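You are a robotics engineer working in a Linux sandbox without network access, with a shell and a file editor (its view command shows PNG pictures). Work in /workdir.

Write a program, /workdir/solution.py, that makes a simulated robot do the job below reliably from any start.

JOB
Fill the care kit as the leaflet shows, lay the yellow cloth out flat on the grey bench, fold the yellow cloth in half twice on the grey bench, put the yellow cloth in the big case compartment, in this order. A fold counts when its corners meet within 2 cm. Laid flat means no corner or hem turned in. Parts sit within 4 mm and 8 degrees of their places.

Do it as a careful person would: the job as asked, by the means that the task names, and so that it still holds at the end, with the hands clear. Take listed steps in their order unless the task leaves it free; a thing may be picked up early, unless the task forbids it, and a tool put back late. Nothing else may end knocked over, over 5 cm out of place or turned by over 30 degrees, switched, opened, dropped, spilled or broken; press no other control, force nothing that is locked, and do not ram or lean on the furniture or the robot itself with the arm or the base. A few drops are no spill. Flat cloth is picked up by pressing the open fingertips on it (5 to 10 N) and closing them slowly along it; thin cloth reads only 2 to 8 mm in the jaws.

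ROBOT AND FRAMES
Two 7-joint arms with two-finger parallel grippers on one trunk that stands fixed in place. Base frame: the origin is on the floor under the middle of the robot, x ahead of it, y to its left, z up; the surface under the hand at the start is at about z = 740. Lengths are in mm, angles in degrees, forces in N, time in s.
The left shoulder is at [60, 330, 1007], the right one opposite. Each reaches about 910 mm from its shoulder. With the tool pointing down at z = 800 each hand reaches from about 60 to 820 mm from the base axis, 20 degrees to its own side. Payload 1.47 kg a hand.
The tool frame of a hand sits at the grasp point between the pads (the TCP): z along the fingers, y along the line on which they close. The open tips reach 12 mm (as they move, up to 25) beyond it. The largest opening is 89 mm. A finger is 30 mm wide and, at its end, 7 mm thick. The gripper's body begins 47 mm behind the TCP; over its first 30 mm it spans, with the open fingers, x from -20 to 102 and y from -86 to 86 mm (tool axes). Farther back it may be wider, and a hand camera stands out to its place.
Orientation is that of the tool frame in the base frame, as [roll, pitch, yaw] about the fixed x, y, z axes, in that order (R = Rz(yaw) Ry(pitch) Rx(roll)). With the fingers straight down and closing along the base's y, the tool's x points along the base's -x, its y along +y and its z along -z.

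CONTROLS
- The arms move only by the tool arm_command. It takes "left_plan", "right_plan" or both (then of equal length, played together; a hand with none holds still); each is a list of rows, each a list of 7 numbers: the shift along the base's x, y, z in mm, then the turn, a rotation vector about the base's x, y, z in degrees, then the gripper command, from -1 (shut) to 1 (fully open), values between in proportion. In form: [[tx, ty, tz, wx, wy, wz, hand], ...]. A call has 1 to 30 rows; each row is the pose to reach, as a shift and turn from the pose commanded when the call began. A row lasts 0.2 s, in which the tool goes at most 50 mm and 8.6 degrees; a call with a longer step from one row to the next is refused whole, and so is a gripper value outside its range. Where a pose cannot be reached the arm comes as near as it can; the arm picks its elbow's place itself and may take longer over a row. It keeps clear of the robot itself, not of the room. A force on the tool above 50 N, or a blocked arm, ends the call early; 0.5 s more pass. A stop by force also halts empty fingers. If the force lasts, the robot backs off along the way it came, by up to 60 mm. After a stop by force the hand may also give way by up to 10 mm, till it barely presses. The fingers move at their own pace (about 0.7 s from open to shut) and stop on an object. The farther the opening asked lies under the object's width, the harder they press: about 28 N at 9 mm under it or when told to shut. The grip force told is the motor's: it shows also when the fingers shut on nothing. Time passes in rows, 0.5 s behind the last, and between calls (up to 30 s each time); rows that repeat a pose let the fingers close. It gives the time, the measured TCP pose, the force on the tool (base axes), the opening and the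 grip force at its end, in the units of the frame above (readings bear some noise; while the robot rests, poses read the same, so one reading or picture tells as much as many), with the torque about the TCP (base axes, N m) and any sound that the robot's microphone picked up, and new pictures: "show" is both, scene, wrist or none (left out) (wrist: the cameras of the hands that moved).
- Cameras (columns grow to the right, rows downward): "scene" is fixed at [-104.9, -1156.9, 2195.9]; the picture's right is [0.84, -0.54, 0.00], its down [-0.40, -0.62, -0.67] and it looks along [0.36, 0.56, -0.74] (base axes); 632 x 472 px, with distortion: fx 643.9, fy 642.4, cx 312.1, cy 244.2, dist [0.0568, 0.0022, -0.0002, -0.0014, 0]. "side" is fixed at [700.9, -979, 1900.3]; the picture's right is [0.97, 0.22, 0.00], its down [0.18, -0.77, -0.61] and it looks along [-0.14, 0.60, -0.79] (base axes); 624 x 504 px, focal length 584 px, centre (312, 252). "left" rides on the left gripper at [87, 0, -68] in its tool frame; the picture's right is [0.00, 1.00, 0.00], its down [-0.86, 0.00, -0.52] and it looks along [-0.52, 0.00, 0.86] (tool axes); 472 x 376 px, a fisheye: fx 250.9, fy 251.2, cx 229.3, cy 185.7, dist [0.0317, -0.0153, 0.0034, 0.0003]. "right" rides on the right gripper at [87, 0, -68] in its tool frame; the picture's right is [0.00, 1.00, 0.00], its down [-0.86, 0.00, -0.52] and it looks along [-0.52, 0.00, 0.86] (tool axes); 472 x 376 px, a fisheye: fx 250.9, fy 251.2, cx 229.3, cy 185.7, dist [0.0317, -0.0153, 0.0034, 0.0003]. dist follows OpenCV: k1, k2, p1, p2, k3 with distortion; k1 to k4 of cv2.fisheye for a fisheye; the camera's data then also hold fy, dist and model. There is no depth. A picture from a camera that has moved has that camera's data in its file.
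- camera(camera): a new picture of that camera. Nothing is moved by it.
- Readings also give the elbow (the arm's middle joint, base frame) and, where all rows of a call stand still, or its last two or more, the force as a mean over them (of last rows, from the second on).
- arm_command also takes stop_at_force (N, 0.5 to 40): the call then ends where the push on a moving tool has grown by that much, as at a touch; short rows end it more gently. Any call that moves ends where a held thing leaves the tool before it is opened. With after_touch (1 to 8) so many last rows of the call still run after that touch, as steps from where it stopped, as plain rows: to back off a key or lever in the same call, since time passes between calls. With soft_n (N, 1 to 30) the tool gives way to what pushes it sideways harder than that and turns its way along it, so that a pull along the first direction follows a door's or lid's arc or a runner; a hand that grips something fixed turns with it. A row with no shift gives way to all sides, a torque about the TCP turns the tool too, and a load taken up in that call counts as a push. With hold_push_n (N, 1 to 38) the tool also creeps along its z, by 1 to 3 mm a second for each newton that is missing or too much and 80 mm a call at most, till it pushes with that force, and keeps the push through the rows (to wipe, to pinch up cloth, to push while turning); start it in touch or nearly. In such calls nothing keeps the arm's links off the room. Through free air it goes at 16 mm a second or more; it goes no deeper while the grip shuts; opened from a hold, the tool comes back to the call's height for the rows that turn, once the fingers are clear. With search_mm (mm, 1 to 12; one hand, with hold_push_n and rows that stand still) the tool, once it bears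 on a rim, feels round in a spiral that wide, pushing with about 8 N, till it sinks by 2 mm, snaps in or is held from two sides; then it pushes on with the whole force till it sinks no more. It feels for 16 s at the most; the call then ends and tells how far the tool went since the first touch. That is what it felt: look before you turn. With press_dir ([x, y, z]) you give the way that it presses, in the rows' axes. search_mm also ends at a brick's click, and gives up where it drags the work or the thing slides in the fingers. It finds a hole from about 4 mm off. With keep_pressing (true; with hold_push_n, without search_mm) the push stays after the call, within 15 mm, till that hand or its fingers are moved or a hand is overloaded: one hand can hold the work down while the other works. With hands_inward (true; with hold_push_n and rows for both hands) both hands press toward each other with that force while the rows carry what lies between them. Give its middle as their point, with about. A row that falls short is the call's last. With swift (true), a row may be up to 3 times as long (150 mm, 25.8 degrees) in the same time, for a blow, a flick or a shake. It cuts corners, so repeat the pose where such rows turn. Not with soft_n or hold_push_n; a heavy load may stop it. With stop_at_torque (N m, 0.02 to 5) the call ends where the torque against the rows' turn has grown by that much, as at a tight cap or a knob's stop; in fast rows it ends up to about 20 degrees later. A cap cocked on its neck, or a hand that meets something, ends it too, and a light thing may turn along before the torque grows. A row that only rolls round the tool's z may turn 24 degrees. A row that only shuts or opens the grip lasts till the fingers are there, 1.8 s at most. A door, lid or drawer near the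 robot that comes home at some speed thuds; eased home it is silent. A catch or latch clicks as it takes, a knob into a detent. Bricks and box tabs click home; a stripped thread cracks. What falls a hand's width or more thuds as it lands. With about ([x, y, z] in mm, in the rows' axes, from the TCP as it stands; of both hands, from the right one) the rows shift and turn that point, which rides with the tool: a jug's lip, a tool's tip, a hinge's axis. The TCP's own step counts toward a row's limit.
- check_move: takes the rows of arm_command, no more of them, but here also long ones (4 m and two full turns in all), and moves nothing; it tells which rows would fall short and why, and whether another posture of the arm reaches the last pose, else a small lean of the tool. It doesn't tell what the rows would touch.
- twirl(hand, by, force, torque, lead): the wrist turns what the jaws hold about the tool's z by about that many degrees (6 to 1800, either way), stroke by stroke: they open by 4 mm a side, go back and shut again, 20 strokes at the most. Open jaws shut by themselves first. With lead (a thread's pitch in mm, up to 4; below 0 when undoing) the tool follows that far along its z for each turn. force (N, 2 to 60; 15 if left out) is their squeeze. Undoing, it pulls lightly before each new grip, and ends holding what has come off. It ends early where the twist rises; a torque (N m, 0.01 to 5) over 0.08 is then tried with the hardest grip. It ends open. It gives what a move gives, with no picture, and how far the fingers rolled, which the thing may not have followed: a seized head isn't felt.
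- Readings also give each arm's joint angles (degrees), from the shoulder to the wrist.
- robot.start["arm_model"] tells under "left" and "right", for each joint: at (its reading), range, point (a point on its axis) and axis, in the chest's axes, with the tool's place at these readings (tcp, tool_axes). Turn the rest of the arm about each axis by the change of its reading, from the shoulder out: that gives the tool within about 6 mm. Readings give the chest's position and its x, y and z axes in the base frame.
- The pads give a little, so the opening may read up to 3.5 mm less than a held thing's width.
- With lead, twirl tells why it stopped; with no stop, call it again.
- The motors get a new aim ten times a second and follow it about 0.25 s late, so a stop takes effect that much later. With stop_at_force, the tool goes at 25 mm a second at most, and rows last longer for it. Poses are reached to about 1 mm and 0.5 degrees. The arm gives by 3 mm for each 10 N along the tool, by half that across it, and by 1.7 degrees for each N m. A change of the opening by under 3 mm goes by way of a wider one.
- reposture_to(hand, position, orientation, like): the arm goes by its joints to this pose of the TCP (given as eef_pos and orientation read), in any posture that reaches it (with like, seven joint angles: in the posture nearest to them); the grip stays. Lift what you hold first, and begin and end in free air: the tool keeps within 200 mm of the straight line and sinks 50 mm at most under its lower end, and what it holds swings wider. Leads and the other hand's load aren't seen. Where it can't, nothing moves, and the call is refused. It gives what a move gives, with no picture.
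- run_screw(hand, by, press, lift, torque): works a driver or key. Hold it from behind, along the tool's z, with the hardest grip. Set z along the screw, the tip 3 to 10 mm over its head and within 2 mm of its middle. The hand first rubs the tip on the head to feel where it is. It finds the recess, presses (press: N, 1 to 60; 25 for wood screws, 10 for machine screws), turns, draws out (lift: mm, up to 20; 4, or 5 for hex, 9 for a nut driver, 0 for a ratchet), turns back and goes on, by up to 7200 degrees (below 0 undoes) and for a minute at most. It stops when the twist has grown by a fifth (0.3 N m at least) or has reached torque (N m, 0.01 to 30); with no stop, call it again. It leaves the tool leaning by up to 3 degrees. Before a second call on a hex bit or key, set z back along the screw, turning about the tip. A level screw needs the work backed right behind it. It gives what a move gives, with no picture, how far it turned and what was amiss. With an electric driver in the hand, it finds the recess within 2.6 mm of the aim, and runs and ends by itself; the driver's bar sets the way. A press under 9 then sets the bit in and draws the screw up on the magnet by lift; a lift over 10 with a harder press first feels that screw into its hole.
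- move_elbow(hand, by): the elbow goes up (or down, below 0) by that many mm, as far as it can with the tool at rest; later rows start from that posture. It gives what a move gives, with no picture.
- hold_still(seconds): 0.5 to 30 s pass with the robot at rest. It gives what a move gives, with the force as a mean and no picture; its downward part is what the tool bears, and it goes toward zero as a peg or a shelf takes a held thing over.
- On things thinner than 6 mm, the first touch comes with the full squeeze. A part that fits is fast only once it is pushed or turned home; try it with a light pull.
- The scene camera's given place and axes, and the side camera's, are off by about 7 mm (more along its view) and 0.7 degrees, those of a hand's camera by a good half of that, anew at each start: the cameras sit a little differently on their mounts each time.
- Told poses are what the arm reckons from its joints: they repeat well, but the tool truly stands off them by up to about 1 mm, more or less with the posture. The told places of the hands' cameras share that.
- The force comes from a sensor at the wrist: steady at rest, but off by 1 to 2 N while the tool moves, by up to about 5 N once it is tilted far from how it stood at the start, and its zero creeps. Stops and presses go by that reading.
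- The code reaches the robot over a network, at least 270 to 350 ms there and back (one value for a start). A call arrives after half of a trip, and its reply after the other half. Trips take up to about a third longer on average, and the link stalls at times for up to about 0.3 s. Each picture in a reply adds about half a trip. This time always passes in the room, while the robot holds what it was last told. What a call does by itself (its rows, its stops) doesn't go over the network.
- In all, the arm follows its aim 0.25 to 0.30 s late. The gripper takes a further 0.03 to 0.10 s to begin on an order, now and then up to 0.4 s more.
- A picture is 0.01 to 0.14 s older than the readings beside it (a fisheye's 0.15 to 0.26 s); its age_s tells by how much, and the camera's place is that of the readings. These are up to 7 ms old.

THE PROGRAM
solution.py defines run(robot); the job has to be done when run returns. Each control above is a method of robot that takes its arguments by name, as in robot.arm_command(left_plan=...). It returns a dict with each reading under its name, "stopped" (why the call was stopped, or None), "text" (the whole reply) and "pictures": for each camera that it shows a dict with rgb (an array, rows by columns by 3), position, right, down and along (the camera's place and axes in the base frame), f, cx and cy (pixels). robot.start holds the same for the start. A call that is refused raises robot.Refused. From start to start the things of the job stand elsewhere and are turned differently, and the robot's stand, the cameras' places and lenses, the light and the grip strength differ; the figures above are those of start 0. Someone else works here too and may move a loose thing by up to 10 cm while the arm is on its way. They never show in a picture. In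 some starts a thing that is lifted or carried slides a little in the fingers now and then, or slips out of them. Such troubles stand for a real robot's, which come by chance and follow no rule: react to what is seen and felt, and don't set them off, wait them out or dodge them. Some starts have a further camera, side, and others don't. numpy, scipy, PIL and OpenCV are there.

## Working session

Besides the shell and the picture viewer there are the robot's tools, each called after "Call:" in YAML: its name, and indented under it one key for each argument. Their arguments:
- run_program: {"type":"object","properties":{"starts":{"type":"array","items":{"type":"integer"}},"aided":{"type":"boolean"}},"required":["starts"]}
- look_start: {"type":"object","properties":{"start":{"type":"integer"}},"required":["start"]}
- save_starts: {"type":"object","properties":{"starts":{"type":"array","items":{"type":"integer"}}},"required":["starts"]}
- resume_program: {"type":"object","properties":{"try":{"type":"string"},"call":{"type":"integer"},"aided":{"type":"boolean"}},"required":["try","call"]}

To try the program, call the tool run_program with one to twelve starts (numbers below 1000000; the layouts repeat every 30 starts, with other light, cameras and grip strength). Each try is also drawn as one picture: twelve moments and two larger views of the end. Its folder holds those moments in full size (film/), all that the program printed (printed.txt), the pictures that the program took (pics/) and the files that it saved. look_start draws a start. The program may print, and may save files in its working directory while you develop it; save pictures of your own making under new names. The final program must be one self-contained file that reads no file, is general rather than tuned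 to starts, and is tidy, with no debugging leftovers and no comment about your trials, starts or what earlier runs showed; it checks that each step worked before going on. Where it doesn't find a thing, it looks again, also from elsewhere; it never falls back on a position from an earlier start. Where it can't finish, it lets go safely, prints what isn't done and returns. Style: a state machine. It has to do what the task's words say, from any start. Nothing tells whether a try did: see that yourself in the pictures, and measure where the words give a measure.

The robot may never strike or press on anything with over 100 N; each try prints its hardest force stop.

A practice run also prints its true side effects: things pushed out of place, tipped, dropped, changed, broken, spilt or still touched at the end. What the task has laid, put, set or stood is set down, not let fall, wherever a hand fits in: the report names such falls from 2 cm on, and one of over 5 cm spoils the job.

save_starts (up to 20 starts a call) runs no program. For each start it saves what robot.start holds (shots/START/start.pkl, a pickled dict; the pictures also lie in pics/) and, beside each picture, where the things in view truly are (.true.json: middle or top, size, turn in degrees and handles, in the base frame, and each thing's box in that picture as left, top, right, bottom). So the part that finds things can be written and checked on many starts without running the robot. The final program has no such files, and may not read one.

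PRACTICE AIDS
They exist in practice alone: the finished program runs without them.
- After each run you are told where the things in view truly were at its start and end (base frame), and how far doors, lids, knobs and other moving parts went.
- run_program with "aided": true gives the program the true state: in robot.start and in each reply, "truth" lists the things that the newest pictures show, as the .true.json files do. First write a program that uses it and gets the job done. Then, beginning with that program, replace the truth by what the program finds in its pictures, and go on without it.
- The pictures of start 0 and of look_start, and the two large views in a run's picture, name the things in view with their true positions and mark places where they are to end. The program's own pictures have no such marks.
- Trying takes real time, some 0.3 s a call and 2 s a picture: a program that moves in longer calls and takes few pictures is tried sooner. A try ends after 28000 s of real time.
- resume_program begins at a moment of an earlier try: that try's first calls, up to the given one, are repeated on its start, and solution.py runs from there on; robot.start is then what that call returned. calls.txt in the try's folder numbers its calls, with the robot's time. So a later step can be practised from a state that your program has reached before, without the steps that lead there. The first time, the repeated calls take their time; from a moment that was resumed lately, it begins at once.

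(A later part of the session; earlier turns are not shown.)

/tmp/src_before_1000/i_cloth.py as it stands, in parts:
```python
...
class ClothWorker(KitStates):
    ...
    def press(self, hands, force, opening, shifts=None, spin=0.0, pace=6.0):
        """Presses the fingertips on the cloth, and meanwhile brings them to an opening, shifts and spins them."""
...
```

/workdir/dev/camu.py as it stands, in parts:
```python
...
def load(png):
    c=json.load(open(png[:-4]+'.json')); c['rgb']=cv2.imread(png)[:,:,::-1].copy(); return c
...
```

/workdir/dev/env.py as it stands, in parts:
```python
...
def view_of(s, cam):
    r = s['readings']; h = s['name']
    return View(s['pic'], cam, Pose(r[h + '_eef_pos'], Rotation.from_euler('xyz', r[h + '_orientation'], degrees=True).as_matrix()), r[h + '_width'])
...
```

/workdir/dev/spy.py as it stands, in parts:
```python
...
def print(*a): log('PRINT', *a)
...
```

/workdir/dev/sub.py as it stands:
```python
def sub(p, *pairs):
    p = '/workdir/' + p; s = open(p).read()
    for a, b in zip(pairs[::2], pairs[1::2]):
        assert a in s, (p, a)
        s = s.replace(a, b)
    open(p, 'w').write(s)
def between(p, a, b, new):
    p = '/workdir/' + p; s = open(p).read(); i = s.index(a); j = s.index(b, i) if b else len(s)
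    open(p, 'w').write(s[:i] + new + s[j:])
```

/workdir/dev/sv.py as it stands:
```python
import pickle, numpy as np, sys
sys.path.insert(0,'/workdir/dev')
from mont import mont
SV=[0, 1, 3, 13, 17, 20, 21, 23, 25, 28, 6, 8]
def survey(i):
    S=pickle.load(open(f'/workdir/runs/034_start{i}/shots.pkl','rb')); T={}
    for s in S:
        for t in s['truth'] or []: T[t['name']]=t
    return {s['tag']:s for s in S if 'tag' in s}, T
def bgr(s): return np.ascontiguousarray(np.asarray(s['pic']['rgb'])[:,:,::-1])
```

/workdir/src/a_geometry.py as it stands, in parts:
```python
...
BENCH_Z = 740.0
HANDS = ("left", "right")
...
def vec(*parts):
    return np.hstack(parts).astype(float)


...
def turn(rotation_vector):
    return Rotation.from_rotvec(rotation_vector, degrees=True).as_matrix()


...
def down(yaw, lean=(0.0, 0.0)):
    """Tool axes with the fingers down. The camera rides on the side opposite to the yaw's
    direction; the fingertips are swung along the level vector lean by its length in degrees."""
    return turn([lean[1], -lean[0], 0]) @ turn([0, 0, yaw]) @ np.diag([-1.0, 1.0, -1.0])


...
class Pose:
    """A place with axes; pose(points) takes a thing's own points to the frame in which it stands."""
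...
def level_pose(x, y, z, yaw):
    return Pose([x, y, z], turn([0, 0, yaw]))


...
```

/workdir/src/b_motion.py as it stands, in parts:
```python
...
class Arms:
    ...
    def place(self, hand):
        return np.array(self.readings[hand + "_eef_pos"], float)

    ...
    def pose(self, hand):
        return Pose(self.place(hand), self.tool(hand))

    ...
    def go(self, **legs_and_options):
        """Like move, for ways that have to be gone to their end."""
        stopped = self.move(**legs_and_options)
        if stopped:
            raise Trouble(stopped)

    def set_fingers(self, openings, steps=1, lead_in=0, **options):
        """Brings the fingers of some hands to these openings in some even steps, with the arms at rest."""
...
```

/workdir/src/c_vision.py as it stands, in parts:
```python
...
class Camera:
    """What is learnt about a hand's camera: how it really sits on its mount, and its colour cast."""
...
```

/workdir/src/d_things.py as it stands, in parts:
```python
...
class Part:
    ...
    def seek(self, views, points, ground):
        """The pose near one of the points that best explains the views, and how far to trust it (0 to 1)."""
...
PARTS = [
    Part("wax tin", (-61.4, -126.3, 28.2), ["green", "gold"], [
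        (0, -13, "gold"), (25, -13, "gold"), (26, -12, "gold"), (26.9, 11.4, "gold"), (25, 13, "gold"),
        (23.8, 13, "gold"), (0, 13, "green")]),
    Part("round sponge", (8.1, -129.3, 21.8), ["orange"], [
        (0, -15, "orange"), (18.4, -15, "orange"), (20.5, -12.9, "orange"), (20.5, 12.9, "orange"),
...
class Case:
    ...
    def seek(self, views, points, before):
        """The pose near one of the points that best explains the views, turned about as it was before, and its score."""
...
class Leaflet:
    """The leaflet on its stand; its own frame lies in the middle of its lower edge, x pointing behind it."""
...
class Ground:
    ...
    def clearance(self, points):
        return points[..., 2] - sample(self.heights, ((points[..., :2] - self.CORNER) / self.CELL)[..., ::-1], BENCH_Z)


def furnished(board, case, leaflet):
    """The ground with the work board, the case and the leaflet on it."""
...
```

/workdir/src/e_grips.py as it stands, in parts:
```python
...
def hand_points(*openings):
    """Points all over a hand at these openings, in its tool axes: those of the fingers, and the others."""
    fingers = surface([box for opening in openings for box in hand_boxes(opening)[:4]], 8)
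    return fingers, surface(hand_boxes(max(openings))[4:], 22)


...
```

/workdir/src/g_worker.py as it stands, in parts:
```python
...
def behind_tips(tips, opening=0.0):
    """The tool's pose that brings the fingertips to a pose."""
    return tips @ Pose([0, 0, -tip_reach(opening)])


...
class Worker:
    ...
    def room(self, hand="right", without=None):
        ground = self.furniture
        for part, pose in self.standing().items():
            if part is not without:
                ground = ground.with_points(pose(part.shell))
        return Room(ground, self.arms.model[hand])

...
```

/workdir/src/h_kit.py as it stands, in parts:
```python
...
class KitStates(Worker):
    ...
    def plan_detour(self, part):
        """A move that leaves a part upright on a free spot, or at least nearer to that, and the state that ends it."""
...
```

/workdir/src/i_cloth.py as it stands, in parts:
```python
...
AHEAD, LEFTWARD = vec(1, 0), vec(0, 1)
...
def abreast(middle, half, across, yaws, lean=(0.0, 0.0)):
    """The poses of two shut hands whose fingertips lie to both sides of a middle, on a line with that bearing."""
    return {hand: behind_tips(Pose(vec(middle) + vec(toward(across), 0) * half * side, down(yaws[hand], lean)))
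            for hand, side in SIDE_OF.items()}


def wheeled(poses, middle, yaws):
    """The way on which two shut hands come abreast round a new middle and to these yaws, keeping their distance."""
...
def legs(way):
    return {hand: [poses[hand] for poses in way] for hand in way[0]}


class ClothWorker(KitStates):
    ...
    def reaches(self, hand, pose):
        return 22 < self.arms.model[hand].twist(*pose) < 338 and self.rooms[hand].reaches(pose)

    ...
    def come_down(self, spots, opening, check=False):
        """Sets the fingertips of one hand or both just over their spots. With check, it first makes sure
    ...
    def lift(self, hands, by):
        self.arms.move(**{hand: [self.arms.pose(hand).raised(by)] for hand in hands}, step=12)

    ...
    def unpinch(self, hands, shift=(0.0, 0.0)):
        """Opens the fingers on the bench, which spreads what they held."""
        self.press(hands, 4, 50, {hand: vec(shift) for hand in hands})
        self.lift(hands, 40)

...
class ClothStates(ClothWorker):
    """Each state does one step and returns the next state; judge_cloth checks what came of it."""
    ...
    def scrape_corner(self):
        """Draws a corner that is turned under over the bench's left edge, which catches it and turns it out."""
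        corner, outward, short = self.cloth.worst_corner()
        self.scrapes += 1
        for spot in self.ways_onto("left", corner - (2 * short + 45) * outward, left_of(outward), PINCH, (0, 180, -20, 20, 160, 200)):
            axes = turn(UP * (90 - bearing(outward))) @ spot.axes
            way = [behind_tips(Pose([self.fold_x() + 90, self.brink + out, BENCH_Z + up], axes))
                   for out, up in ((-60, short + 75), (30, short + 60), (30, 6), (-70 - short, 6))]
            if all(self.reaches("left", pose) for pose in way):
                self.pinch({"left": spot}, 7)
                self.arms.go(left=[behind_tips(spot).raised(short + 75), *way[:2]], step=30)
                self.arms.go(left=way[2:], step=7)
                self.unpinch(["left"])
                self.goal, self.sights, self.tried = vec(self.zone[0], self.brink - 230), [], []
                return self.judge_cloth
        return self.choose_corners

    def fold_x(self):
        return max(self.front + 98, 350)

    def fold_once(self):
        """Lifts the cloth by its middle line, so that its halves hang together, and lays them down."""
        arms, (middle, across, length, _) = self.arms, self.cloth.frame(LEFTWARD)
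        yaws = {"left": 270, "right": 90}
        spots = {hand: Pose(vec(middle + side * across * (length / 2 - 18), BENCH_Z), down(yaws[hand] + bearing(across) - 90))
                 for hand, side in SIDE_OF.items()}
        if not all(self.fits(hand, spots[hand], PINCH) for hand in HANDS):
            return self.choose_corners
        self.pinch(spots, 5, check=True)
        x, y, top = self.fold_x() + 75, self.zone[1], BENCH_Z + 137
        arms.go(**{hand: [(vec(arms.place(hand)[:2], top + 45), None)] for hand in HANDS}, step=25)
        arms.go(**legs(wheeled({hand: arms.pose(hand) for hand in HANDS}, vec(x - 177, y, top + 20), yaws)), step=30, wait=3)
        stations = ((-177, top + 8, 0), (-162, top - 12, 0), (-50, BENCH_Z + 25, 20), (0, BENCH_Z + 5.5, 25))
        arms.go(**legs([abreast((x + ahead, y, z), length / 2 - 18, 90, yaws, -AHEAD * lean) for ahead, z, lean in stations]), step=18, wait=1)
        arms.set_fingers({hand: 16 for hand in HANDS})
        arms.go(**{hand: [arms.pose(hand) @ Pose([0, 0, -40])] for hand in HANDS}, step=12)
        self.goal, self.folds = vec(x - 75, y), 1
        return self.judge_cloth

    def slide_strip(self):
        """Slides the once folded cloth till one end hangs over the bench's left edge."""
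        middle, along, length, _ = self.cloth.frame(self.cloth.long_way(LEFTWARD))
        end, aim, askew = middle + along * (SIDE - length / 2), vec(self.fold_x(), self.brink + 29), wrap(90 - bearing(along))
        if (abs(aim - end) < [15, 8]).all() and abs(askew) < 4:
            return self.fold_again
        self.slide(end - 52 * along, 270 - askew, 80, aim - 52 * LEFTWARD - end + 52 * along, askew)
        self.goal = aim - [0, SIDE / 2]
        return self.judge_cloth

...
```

```bash
cd /workdir; cat src/d_things.py; cat dev/sub.py; cat dev/mock3.py | head -80
```

```text
# -------------------------------------------------------------------- things

class Part:
    """A part of the kit: a profile turned about its z axis and drawn out along x by stretch to each side.
    The profile runs from the middle of the bottom to the middle of the top as (radius, z, colour up to there)."""

    def __init__(self, name, pocket, marks, profile, stretch=0.0):
        self.name, self.pocket, self.marks, self.stretch = name, vec(pocket), marks, stretch
        self.profile = np.array([point[:2] for point in profile], float)
        self.colours = np.array([point[2] for point in profile[1:]])
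        self.alike_when_flipped = len(set(self.colours)) == 1
        self.radius, self.half_height = self.profile.max(0)
        self.slopes = unit(np.diff(self.profile, axis=0) @ [[0, -1], [1, 0]])
        self.skin = self.skin_patches(self.radius / 3.5 + stretch / 20)
        self.shell = self.skin_patches(1.5)[0]
        self.rims = np.vstack([self.around(radius, z, 6.0)[0] for radius, z in self.profile[1:-1]])

    def around(self, radius, z, spacing):
        """Points round the part at one height, with their level outward directions."""
        count = max(int(2 * np.pi * radius / spacing), 4)
        outward = np.c_[toward((np.arange(count) + 0.5) * 360 / count).T, np.zeros(count)]
        middles = np.sign(outward[:, :1]) * [self.stretch, 0, 0]
        along = np.arange(spacing / 2 - self.stretch, self.stretch, spacing)[:, None] * [1, 0, 0]
        outward = np.vstack([outward, 0 * along + [0, 1, 0], 0 * along - [0, 1, 0]])
        return np.vstack([middles, along, along]) + outward * radius + UP * z, outward

    def skin_patches(self, spacing):
        """Places, normals times area, and colours of small patches that cover the part."""
        places, normals, colours = [], [], []
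        for first, last, slope, colour in zip(self.profile, self.profile[1:], self.slopes, self.colours):
            count = int(np.ceil(norm(last - first) / spacing))
            for radius, z in first + np.outer(np.arange(count) + 0.5, last - first) / count:
                points, outward = self.around(radius, z, spacing)
                area = norm(last - first) / count * (2 * np.pi * radius + 4 * self.stretch) / len(points)
                places.append(points)
                normals.append((outward * slope[0] + UP * slope[1]) * area)
                colours += [colour] * len(points)
        return np.vstack(places), np.vstack(normals), np.array(colours)

    def distance(self, points):
        """Roughly how far points, in the part's own axes, lie outside it."""
        out = np.hypot(np.maximum(abs(points[..., 0]) - self.stretch, 0), points[..., 1])
        radius, z = self.profile[1:-1].T
        return outside_by(np.stack([out - np.interp(points[..., 2], z, radius), abs(points[..., 2]) - self.half_height], -1))

    def contours(self, eye):
        """Points and directions of the lines that show from an eye (own axes): outlines and changes of colour."""
        points, tangents = [], []
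        for k in range(1, len(self.profile) - 1):
            ring, outward = self.around(*self.profile[k], 3.0)
            lower, upper = (np.sum((outward * s[0] + UP * s[1]) * (eye - ring), -1) > 0 for s in self.slopes[k - 1:k + 1])
            shows = (lower != upper) | (lower & (self.colours[k - 1] != self.colours[k]))
            points.append(ring[shows])
            tangents.append(np.cross(UP, outward[shows]))
        for first, last, slope in zip(self.profile, self.profile[1:], self.slopes):
            for radius, z in np.linspace(first, last, int(norm(last - first) / 3) + 2)[1:-1] if slope[0] > 0.5 else []:
                for side in (-1, 1):
                    middle = vec(np.sign(-side * eye[1]) * self.stretch, 0, z)
                    cosine = (radius - slope[1] / slope[0] * (eye[2] - z)) / norm(eye[:2] - middle[:2])
                    if abs(cosine) < 1:
                        outward = vec(toward(bearing(eye - middle) + side * np.degrees(np.arccos(cosine))), 0)
                        points.append([middle + outward * radius])
                        tangents.append([UP * slope[0] - outward * slope[1]])
        points, tangents = np.vstack(points), np.vstack(tangents)
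        sight = points[:, None] + unit(eye - points)[:, None] * np.arange(1, 70, 2)[:, None]
        free = self.distance(sight).min(1) > -0.25
        return points[free], tangents[free], np.zeros(free.sum())

    def seek(self, views, points, ground):
        """The pose near one of the points that best explains the views, and how far to trust it (0 to 1)."""
        patches, _, colours = self.skin
        stances = np.array([turn([0, 0, yaw]) @ turn([roll, 0, 0]) for yaw in range(0, 360, 20) for roll in (0, 0, 25, 55, 90, 90, 180)])
        scatter = np.random.default_rng(1).normal(size=(len(stances), 3)) * 4
        leads = []
        for mark in self.marks:
            middle = patches[colours == mark].mean(0)
            for spot in colour_spots(views, mark, points, 6):
                seeing = [view for view in views if sample(view.clear, view.project(spot)) > 0]
                places = spot - stances @ middle + scatter
                if len(seeing) > 1:
                    leads.append((self.rest_and_rate(places, stances, seeing, ground).max(), places, middle, seeing))
        best = (None, 0.0)
        for _, places, middle, seeing in sorted(leads, key=lambda lead: -lead[0])[:3]:
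            rough = evolve(lambda *poses: self.rest_and_rate(*poses, seeing, ground), places, stances, 5, 14)
            for start, bonus in [(rough, 1.0)] + [(level, 1.05) for level in self.levelled(rough, middle, ground)]:
                pose, share = fit_to_edges(self, start, seeing, near(start, 3, 6))
                best = max(best, (pose, bonus * self.trust(pose, seeing, share)), key=lambda found: found[1])
            if best[1] > 0.55:
                break
        return best

    def trust(self, pose, views, share):
        """The share of contours found, lessened where too little of the part shows in its colours."""
        places, normals, colours = self.skin
        matched, in_sight = 0.0, 1.0
        for view, colour in product(views, set(colours)):
            points = pose(places[colours == colour])
            area = np.sum(normals[colours == colour] @ pose.axes.T * unit(view.pose().place - points), 1).clip(0)
            area *= COLOURS[colour][3] * sample(view.clear, view.project(points))
            matched += area @ (sample(view.evidence(colour), view.project(points)) > 0)
            in_sight += area.sum()
        return share * min(matched / in_sight / 0.25, 1)

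    def rest_and_rate(self, places, axes, views, ground):
        """Lowers or raises the places till the part rests on the ground, and rates its colours there."""
        places[:, 2] -= self.height_over(ground, places, axes)
        return colour_match(self, places, axes, views)

    def height_over(self, ground, places, axes):
        points = self.rims @ axes.transpose(0, 2, 1) + places[:, None]
        return ground.clearance(points).min(1)

    def levelled(self, pose, kept, ground):
        """Poses near this one in which the part stands or lies level, with its own point kept staying in place."""
        axis = pose.axes[:, 2]
        for level in (UP * np.sign(axis[2]), unit(axis * [1, 1, 0])):
            if angle_between(axis, level) < 65:
                axes = swing(axis, level) @ pose.axes
                place = pose(kept) - axes @ kept
                yield Pose(place - UP * self.height_over(ground, place[None], axes[None]), axes)

    def settled(self, pose, ground):
        """The pose made exactly level, if it nearly is and the ground under it lets it be so."""
        if self.alike_when_flipped and self.tilt(pose) > 90:
            pose = pose @ Pose(axes=turn([180, 0, 0]))
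        quarter = min((0, 90, 180), key=lambda tilt: abs(tilt - self.tilt(pose)))
        up = {0: UP, 180: -UP, 90: unit(pose.axes[2] * [1 - bool(self.stretch), 1, 0])}[quarter]
        level = Pose(pose.place, swing(pose.axes @ up, UP) @ pose.axes)
        level = level.raised(-self.height_over(ground, level.place[None], level.axes[None])[0])
        below = level(self.skin[0][self.skin[0] @ up < (self.skin[0] @ up).min() + 1.5])
        borne = np.mean(ground.clearance(below) < 2.5)
        return level if angle_between(pose.axes @ up, UP) < 9 and borne > 0.6 else pose

    def resting_doubt(self, pose):
        """Doubt for fit_to_edges about a part that was seen at rest before."""
        level = abs(pose.axes[2]).max() > 0.9999 or abs(pose.axes[2, 2]) < 0.001
        return near(pose, [3, 3, 0.2], [0.2, 0.2, 4]) if level else near(pose, [2, 2, 1], 4)

    def squeezed(self, held):
        """Its pose in tool axes once the pads have turned it square to them and pushed it to their middle."""
        across = held.axes[1] * [not self.stretch, 1, bool(self.stretch)]
        across = across * (abs(across) == abs(across).max()) if self.stretch else across
        return Pose(held.place * [1, 0, 1], swing(unit(held.axes @ across), [0, 1, 0]) @ held.axes)

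    def tilt(self, pose):
        return angle_between(pose.axes[:, 2], UP)

    def seat(self):
        """Its pose in the case when it is in its pocket."""
        return Pose(vec(self.pocket[:2], Case.POCKET_FLOOR + self.half_height))


def near(known, shift, tilt, axes=np.eye(3)):
    """Doubt for fit_to_edges: a pose lies about that far from the known one, along and about these axes."""
    return lambda pose: vec((pose.place - known.place) @ axes / shift, turn_vector(pose.axes @ known.axes.T) @ axes / tilt)


def outside_by(excess):
    """The distance from a box-like solid, given by how much each of its bounds is exceeded."""
    return norm(np.maximum(excess, 0)) + np.minimum(excess.max(-1), 0)


# In the leaflet's order: name, pocket (x, y in the case, and radius), colours to look for, profile.
PARTS = [
    Part("wax tin", (-61.4, -126.3, 28.2), ["green", "gold"], [
        (0, -13, "gold"), (25, -13, "gold"), (26, -12, "gold"), (26.9, 11.4, "gold"), (25, 13, "gold"),
        (23.8, 13, "gold"), (0, 13, "green")]),
    Part("round sponge", (8.1, -129.3, 21.8), ["orange"], [
        (0, -15, "orange"), (18.4, -15, "orange"), (20.5, -12.9, "orange"), (20.5, 12.9, "orange"),
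        (18.4, 15, "orange"), (0, 15, "orange")]),
    Part("oil bottle", (67.5, -129.4, 15.8), ["brown"], [
        (0, -38, "brown"), (13.3, -38, "brown"), (14.7, -36.5, "brown"), (14.7, -21.5, "brown"), (14.7, 8.3, "label"),
        (14.6, 12.6, "brown"), (7.7, 24, "brown"), (9.4, 24.5, "white"), (9.3, 38, "white"), (0, 38, "white")]),
    Part("saddle brush", (-46.4, -65.8, 15.8), ["handle", "bristle"], [
        (0, -16.5, "bristle"), (12.8, -16.5, "bristle"), (13.6, -0.7, "bristle"), (14.6, -0.2, "handle"),
        (14.6, 14.6, "handle"), (12.8, 16.5, "handle"), (0, 16.5, "handle")], stretch=31.6),
    Part("grease tub", (30.9, -67.9, 18.8), ["blue"], [
        (0, -18, "white"), (16.3, -18, "white"), (17.2, -17, "white"), (17.2, 7.7, "white"), (17.5, 7.9, "blue"),
        (17.4, 18, "blue"), (0, 18, "blue")]),
    Part("paint bottle", (78.5, -71.9, 12.8), ["red"], [
        (0, -25, "black"), (10.4, -25, "black"), (11.7, -23.5, "black"), (11.7, -11.2, "black"), (11.7, 5.6, "label"),
        (11.6, 7.5, "black"), (9.8, 11.3, "black"), (10.2, 11.9, "red"), (10.1, 25, "red"), (0, 25, "red")]),
]


def rectangle(x0, x1, y0, y1, z, spacing):
    return np.array([[x, y, z] for x in np.arange(x0 + spacing / 2, x1, spacing) for y in np.arange(y0 + spacing / 2, y1, spacing)])


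class Case:
    """The case; its own frame lies in the middle of its rim, with the foam on the -y side."""
    RIM_Z, FLOOR, POCKET_FLOOR, FOAM_END = BENCH_Z + 42, -25.0, -12.0, -40.0
    COMPARTMENT = vec(0, 63)

    def __init__(self, filled=()):
        foam, floor = rectangle(-100, 100, -165, -40, 0, 14), rectangle(-100, 100, -40, 165, -12, 14)
        for part in filled:
            foam = foam[part.distance(part.seat().own(foam)) > 2]
        places = np.vstack([foam, floor])
        self.skin = places, 0 * places + UP / len(places), np.array(["foam"] * len(foam) + ["wood"] * len(floor))
        self.open_pockets = []

    def seek(self, views, points, before):
        """The pose near one of the points that best explains the views, turned about as it was before, and its score."""
        best = (None, 0.0)
        for spot in colour_spots(views, "wood", points, 3):
            axes = turn(np.outer(np.linspace(-1, 1, 144), UP) * (30 if before else 180)) @ (before or Pose()).axes
            places = vec(spot[:2], self.RIM_Z) - axes @ [0, 60, 0] + np.random.default_rng(1).normal(size=(len(axes), 3)) * [25, 25, 0]
            pose = evolve(lambda *poses: colour_match(self, *poses, views), places, axes, [25, 25, 0], [0, 0, 12], 12)
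            best = max(best, (pose, colour_match(self, pose.place[None], pose.axes[None], views)[0] / len(views)), key=lambda f: f[1])
            if best[1] > 0.45:
                break
        return best

    def contours(self, eye):
        """The foam's outline and the rims of the open pockets, each running so that the lighter side is on its right."""
        z = self.FLOOR * (eye[1] > self.FOAM_END)
        sides = [((-95, -165, 0), (95, -165, 0)), ((100, -160, 0), (100, -45, 0)),
                 ((70, self.FOAM_END, z), (-70, self.FOAM_END, z)), ((-100, -45, 0), (-100, -160, 0))]
        points = [np.linspace(first, last, 30) for first, last in sides]
        tangents = [np.gradient(line, axis=0) for line in points]
        for part in self.open_pockets:
            ring, outward = part.around(part.pocket[2], 0, 5.0)
            points.append(ring + vec(part.pocket[:2], 0))
            tangents.append(np.cross(UP, outward))
        points = np.vstack(points)
        return points, unit(np.vstack(tangents)), np.ones(len(points))


class Leaflet:
    """The leaflet on its stand; its own frame lies in the middle of its lower edge, x pointing behind it."""
    HALF_WIDTH, DEPTH, HEIGHT = 210.0, 193.0, 265.0
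    CORNERS = np.array([[0, -HALF_WIDTH, 0], [0, HALF_WIDTH, 0], [DEPTH, HALF_WIDTH, HEIGHT], [DEPTH, -HALF_WIDTH, HEIGHT]])

    def __init__(self):
        slope = unit([self.DEPTH, 0, self.HEIGHT])
        along, upward = np.linspace(-200, 200, 30)[:, None] * [0, 1, 0], np.linspace(10, 150, 10)[:, None] * slope
        side = vec(0, self.HALF_WIDTH, 0)
        paper, bench = ([along + slope * off] + [upward + sign * (side - [0, off, 0]) for sign in (1, -1)] for off in (3, -3))
        paper += [rows + slope * 9 for rows in paper[:1]] + [along + slope * up for up in (40, 80, 120, 160)]
        bench += [along - [off, 0, 0] for off in (9, 20)]
        paper, bench = np.vstack(paper), np.vstack(bench)
        places = np.vstack([paper, bench])
        self.skin = places, 0 * places + UP, np.array(["paper"] * len(paper) + ["bench"] * len(bench))

    def seek(self, views, guess):
        scatter = np.random.default_rng(1).uniform(-1, 1, (2, 500, 3))
        pose = evolve(lambda *poses: colour_match(self, *poses, views), guess.place + scatter[0] * [70, 90, 0],
                      turn(scatter[1] * [0, 0, 20]) @ guess.axes, [12, 25, 0], [0, 0, 4], 12)
        return pose, colour_match(self, pose.place[None], pose.axes[None], views)[0] / len(self.skin[0])


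class Ground:
    """A map of how high things stand on the bench."""
    CORNER, CELL = np.array([50.0, -950.0]), 2.0

    def __init__(self, heights=None):
        self.heights = np.full((550, 900), BENCH_Z, np.float32) if heights is None else heights

    def with_block(self, pose, low, high, top):
        """Adds a block over a rectangle of a level frame; top gives its height there from its x."""
        cells = np.moveaxis(np.indices(self.heights.shape), 0, -1) * self.CELL + self.CORNER
        own = (cells - pose.place[:2]) @ pose.axes[:2, :2]
        inside = ((own >= low) & (own <= high)).all(-1)
        return Ground(np.where(inside, np.maximum(pose.place[2] + top(own[..., 0]), self.heights), self.heights).astype(np.float32))

    def with_points(self, points):
        heights = self.heights.copy()
        cells = np.clip(np.round((points[:, :2] - self.CORNER) / self.CELL).astype(int), 0, np.array(heights.shape) - 1)
        np.maximum.at(heights, tuple(cells.T), points[:, 2])
        return Ground(heights)

    def widened(self, by):
        size = 2 * int(by / self.CELL) + 1
        return Ground(cv2.dilate(self.heights, cv2.getStructuringElement(cv2.MORPH_ELLIPSE, (size, size))))

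    def clearance(self, points):
        return points[..., 2] - sample(self.heights, ((points[..., :2] - self.CORNER) / self.CELL)[..., ::-1], BENCH_Z)


def furnished(board, case, leaflet):
    """The ground with the work board, the case and the leaflet on it."""
    ground = Ground().with_block(board, (-185, -185), (185, 185), lambda x: 0)
    ground = ground.with_block(case, (-106, -171), (106, 171), lambda x: np.where(abs(x) > 100, 0, Case.FLOOR))
    for near, far in ((-171, Case.FOAM_END), (165, 171)):
        ground = ground.with_block(case, (-106, near), (106, far), lambda x: 0)
    return ground.with_block(leaflet, (-8, -Leaflet.HALF_WIDTH), (Leaflet.DEPTH, Leaflet.HALF_WIDTH),
                             lambda x: (x + 8) * Leaflet.HEIGHT / Leaflet.DEPTH)
def sub(p, *pairs):
    p = '/workdir/' + p; s = open(p).read()
    for a, b in zip(pairs[::2], pairs[1::2]):
        assert a in s, (p, a)
        s = s.replace(a, b)
    open(p, 'w').write(s)
def between(p, a, b, new):
    p = '/workdir/' + p; s = open(p).read(); i = s.index(a); j = s.index(b, i) if b else len(s)
    open(p, 'w').write(s[:i] + new + s[j:])
"""Kinematic stand-in for the cloth states"""
exec(open('/workdir/dev/mock2.py').read().split('for i in map')[0].replace('or 2 * JOB[0].move.part.radius', 'or 2.0'))
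SHAPE = [None]
def fake(poly, eye):
    o = Outline.__new__(Outline); poly = np.array(poly, float)
    if cv2.contourArea(np.float32(poly), True) < 0: poly = poly[::-1]
    o.points = ndimage.gaussian_filter1d(np.vstack([np.linspace(a, b, int(norm(b - a)), endpoint=False) for a, b in zip(poly, np.roll(poly, -1, 0))]), 2, axis=0, mode='wrap')
    o.seen = np.ones(len(o.points), bool); o.eye = eye; o.z = 742; o.shading = lambda *a: 0.03; o.area = cv2.contourArea(np.float32(poly)); return o
ClothWorker.outline = lambda s, v, z: fake(SHAPE[0], v.hand_pose([87, 0, -68]))
rect = lambda m, a, b: [vec(m) + vec(x * a, y * b) / 2 for x, y in ((-1, -1), (1, -1), (1, 1), (-1, 1))]
def hook(name, shape):
    f = getattr(ClothStates, name)
    def g(s):
        r = f(s); SHAPE[0] = shape(s); return r
    g.__name__ = name; setattr(ClothStates, name, g)
def fetched(s):
    P = np.array(SHAPE[0]); k = np.argmin(norm(P - s.plan[0].place[:2])); p = s.arms.place('left')[:2]
    P[k] = p + 20 * unit(p - P.mean(0)); return P
hook('fetch_corner', fetched); hook('lay_out', lambda s: rect(s.zone, 300, 290)); hook('smooth_cloth', lambda s: rect(s.goal, 312, 312 if len(s.sights) > 1 else 295))
hook('fold_once', lambda s: rect(s.goal, 156, 312)); hook('slide_strip', lambda s: rect(s.goal, 156, 312)); hook('fold_again', lambda s: rect(s.goal, 156, 156)); hook('turn_packet', lambda s: rect(s.goal, 156, 156)); hook('carry_packet', lambda s: rect(s.case([0, 63, 0])[:2], 156, 156))
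for arg in sys.argv[1:]:
    i, *d = map(int, arg.split(',')); d = vec(d or [0, 0])
    LOG = open(f'/tmp/mock_log{i}.txt', 'w'); T = truth(i); b = T['big case compartment']['top']; C = level_pose(b[0] + d[0], b[1] - 63 + d[1], 782, 0)
    c = np.array(T['yellow cloth']['own_corners'], float)[:, :2] + d; n = unit(left_of(c[3] - c[2]))
    SHAPE[0] = [c[2], (c[2] + c[3]) / 2 + n * 70, c[3], (c[3] + c[0]) / 2 + [15, 25], c[0], c[0] + [-15, 20], c[0] + [-10, 45], c[0] + [10, 60], (c[0] + c[2]) / 2 + [30, 10]]
    Case.seek = lambda *a: (C, 1.0); L = Pose(*FOUND[i]['leaflet']) if i in FOUND and not d.any() else C @ Pose([320, 30, -42]); Leaflet.seek = lambda *a: (L, 1.0)
    Part.seek = lambda s, *a: (C @ s.seat(), 1.0)
    bench_end = lambda v, start, out: start[0] - C.place[0] + 153 if out[0] else C.place[1] + 845 - start[1]
    m = Mock(i); t = time.time(); _print = lambda *a: None; run(m); LOG.close()
    lines = open(f'/tmp/mock_log{i}.txt').read().split('\n')
    sys.stdout.write(f'{arg} {C.place[:2].round()} rows {m.rows} cpu {time.time()-t:.0f} ' + ' | '.join(l[6:90] if 'CRASH' not in l else '\n'.join(lines[k:k+24]) for k, l in enumerate(lines) if 'PRINT' in l) + ' ' + ' '.join(l[6:12] for l in lines if l.startswith(('STATE fe', 'STATE lay', 'STATE sm'))) + ' ' + ''.join(l[l.index('zone'):][:17] for l in lines if 'zone' in l)[:17] + '\n'); sys.stdout.flush()
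```

```bash
cd /workdir; cp -r src /tmp/src_1130; cat > dev/ed2.py <<'EOF'
from sub import *
between('src/i_cloth.py', '        x, y, top = self.fold_x() + 75', '        arms.set_fingers({hand: 16 for hand in HANDS})', '''        x, y = self.fold_x() + 110, self.zone[1]
        stations = [(-250, 162, 10), (-215, 153, 10), (-175, 140, 10), *np.linspace((-135, 126, 12), (-45, 26, 20), 7),
                    *np.linspace((-30, 19, 22), (0, 5.5, 25), 3)]
        way = [abreast((x + ahead, y, BENCH_Z + up), length / 2 - 18, 90, yaws, -AHEAD * lean) for ahead, up, lean in stations]
        arms.go(**{hand: [(vec(arms.place(hand)[:2], BENCH_Z + 190), None)] for hand in HANDS}, step=25)
        arms.go(**legs(wheeled({hand: arms.pose(hand) for hand in HANDS}, vec(x - 195, y, BENCH_Z + 165), yaws) + way[:1]), step=30, wait=4)
        arms.go(**legs(way[1:]), wait=1)
''')
sub('src/i_cloth.py', '"""Lifts the cloth by its middle line, so that its halves hang together, and lays them down."""',
    '"""Lifts the cloth by its middle line, so that its halves hang together, and lays them down.\n        They meet the bench on the move, so that both hems trail."""',
    'vec(self.fold_x(), self.brink + 29)', 'vec(self.fold_x() + 32, self.brink + 29)',
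    '''                self.unpinch(["left"])
                self.goal, self.sights, self.tried = vec(self.zone[0], self.brink - 230)''',
    '''                self.unpinch(["left"], -30 * LEFTWARD)
                self.come_down({"left": Pose([self.fold_x() + 90, self.brink - 45, BENCH_Z], down(270))}, 4)
                self.press(["left"], 4, 30)
                self.lift(["left"], 40)
                self.goal, self.sights, self.tried = vec(self.zone[0], self.brink - 230)''',
    '"""Draws a corner that is turned under over the bench\'s left edge, which catches it and turns it out."""',
    '"""Draws a corner that is turned under over the bench\'s left edge, which catches it and turns it out,\n        and presses the crease flat."""')
EOF
cd dev; python ed2.py; cd ..; ./mk clothonly; export OMP_NUM_THREADS=1; (python dev/mock3.py 0 2 8 27 & python dev/mock3.py 29 5 13 8,50,0; wait) 2>&1 | cut -c1-400
```

```text
29 [ 343. -400.] rows 2150 cpu 3 Not done: seating the wax tin, seating the round sponge, seating the oil bottle, sea fetch_ lay_ou smooth smooth zonezone [450.  2
0 [ 343. -400.] rows 2199 cpu 3 Not done: seating the wax tin, seating the round sponge, seating the oil bottle, sea fetch_ lay_ou smooth smooth zonezone [466.  2
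5 [ 343. -250.] rows 2579 cpu 3 Not done: seating the wax tin, seating the round sponge, seating the oil bottle, sea fetch_ fetch_ fetch_ fetch_ lay_ou smooth smooth zonezone [450. 17
2 [ 493. -350.] rows 2655 cpu 4 Not done: seating the wax tin, seating the round sponge, seating the oil bottle, sea fetch_ fetch_ fetch_ fetch_ fetch_ lay_ou smooth smooth zonezone [526.  7
13 [ 343. -350.] rows 1996 cpu 2 Not done: seating the wax tin, seating the round sponge, seating the oil bottle, sea lay_ou smooth smooth zonezone [466.  7
8 [ 443. -200.] rows 2856 cpu 5 Not done: seating the wax tin, seating the round sponge, seating the oil bottle, sea fetch_ fetch_ fetch_ fetch_ fetch_ fetch_ fetch_ fetch_ fetch_ smooth zonezone [510. 20
27 [ 343. -400.] rows 2040 cpu 3 Not done: seating the wax tin, seating the round sponge, seating the oil bottle, sea lay_ou smooth smooth zonezone [450.  2
8,50,0 [ 493. -200.] rows 4677 cpu 7 fold_once: the right hand fell short | fold_once: the right hand fell short | fold_once: the right hand fell short | fold_once: the right hand fell short | fold_once: the right hand fell short | fold_once: the right hand fell short | fold_once: the right hand fell short | fold_once: the right hand fell short | Not done: seating the wax tin, seating the round sp
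```

```bash
cd /workdir; cat > dev/t22.py <<'EOF'
exec(open('/workdir/dev/env.py').read())
import time
st = pickle.load(open('/workdir/shots/0/start.pkl','rb'))
class R: start = st
job = ClothStates(R)
C=level_pose(343,-400,782,0); B=C@Pose([72,0,-30])
S = pickle.load(open('/workdir/runs/050_start60/shots.pkl','rb')); cam=Camera()
V=[view_of(s,cam) for s in S[4:12]]
L=Leaflet().seek(V[4:8],B@Pose([258,0,-12]))[0]; print(L.place)
job.case, job.board, job.leaflet = C, B, L; job.furniture = furnished(B,C,L); job.seated = PARTS[:3]
p=PARTS[3]; P=Pose([668.1,-360.3,753.4],turn([0,0,86])@turn([83,0,0]))
job.loose = {p: P}; room = job.room(without=p); points = P(p.rims); top = vec(P.place[:2], points[:,2].max())
for yaw in (180,135,225,90,270,60,300):
    t = behind_tips(Pose(top, down(yaw))); print(yaw, room.reaches(t), room.snug.clearance(t(hand_points(0)[1])).min().round(), room.snug.clearance(t(hand_points(0)[0])).min().round())
for dx in (0,-15,-25,-35,-45):
    job.loose = {p: Pose(P.place+[dx,0,0], P.axes)}; t=time.time(); m, s = job.plan_detour(p); print(dx, m is not None, round(time.time()-t,1))
EOF
OMP_NUM_THREADS=1 python dev/t22.py; grep -n "def hand_boxes" -A14 src/c_vision.py
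```

```text
[ 679.42 -400.43  740.  ]
180 True -39.0 10.0
135 True -19.0 9.0
225 True -3.0 11.0
90 True 10.0 20.0
270 True 10.0 20.0
60 True 10.0 14.0
300 True 14.0 11.0
0 False 0.0
-15 True 0.0
-25 True 0.0
-35 True 0.0
-45 False 0.0
5:def hand_boxes(opening):
6-    """Boxes that enclose a hand, in its tool axes: fingertips, fingers, joints, links, body, motor, camera, wrist."""
7-    tip, half = tip_reach(opening), opening / 2
8-    boxes = [((-15, half, tip - 13), (15, half + 7, tip)), ((-15, half, tip - 42), (15, half + 12, tip - 13)),
9-             ((-16, half, -60), (16, half + 20, tip - 42)), ((-16, half / 2, -75), (16, 58 + 0.32 * opening, tip - 60))]
10-    boxes = [box for (x0, y0, z0), (x1, y1, z1) in boxes for box in (((x0, y0, z0), (x1, y1, z1)), ((x0, -y1, z0), (x1, -y0, z1)))]
11-    return np.array(boxes + [((-25, -53, -155), (30, 53, -47)), ((-57, -35, -120), (-25, 35, -83)),
12-                             ((30, -16, -100), (105, 16, -50)), ((-40, -40, -300), (40, 40, -155))], float)
13-
14-
15-def surface(boxes, spacing):
16-    """Points all over the faces of some boxes."""
17-    points = []
18-    for low, high in boxes:
19-        grid = np.stack(np.meshgrid(*(np.linspace(a, b, int((b - a) / spacing) + 2) for a, b in zip(low, high))), -1).reshape(-1, 3)
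```

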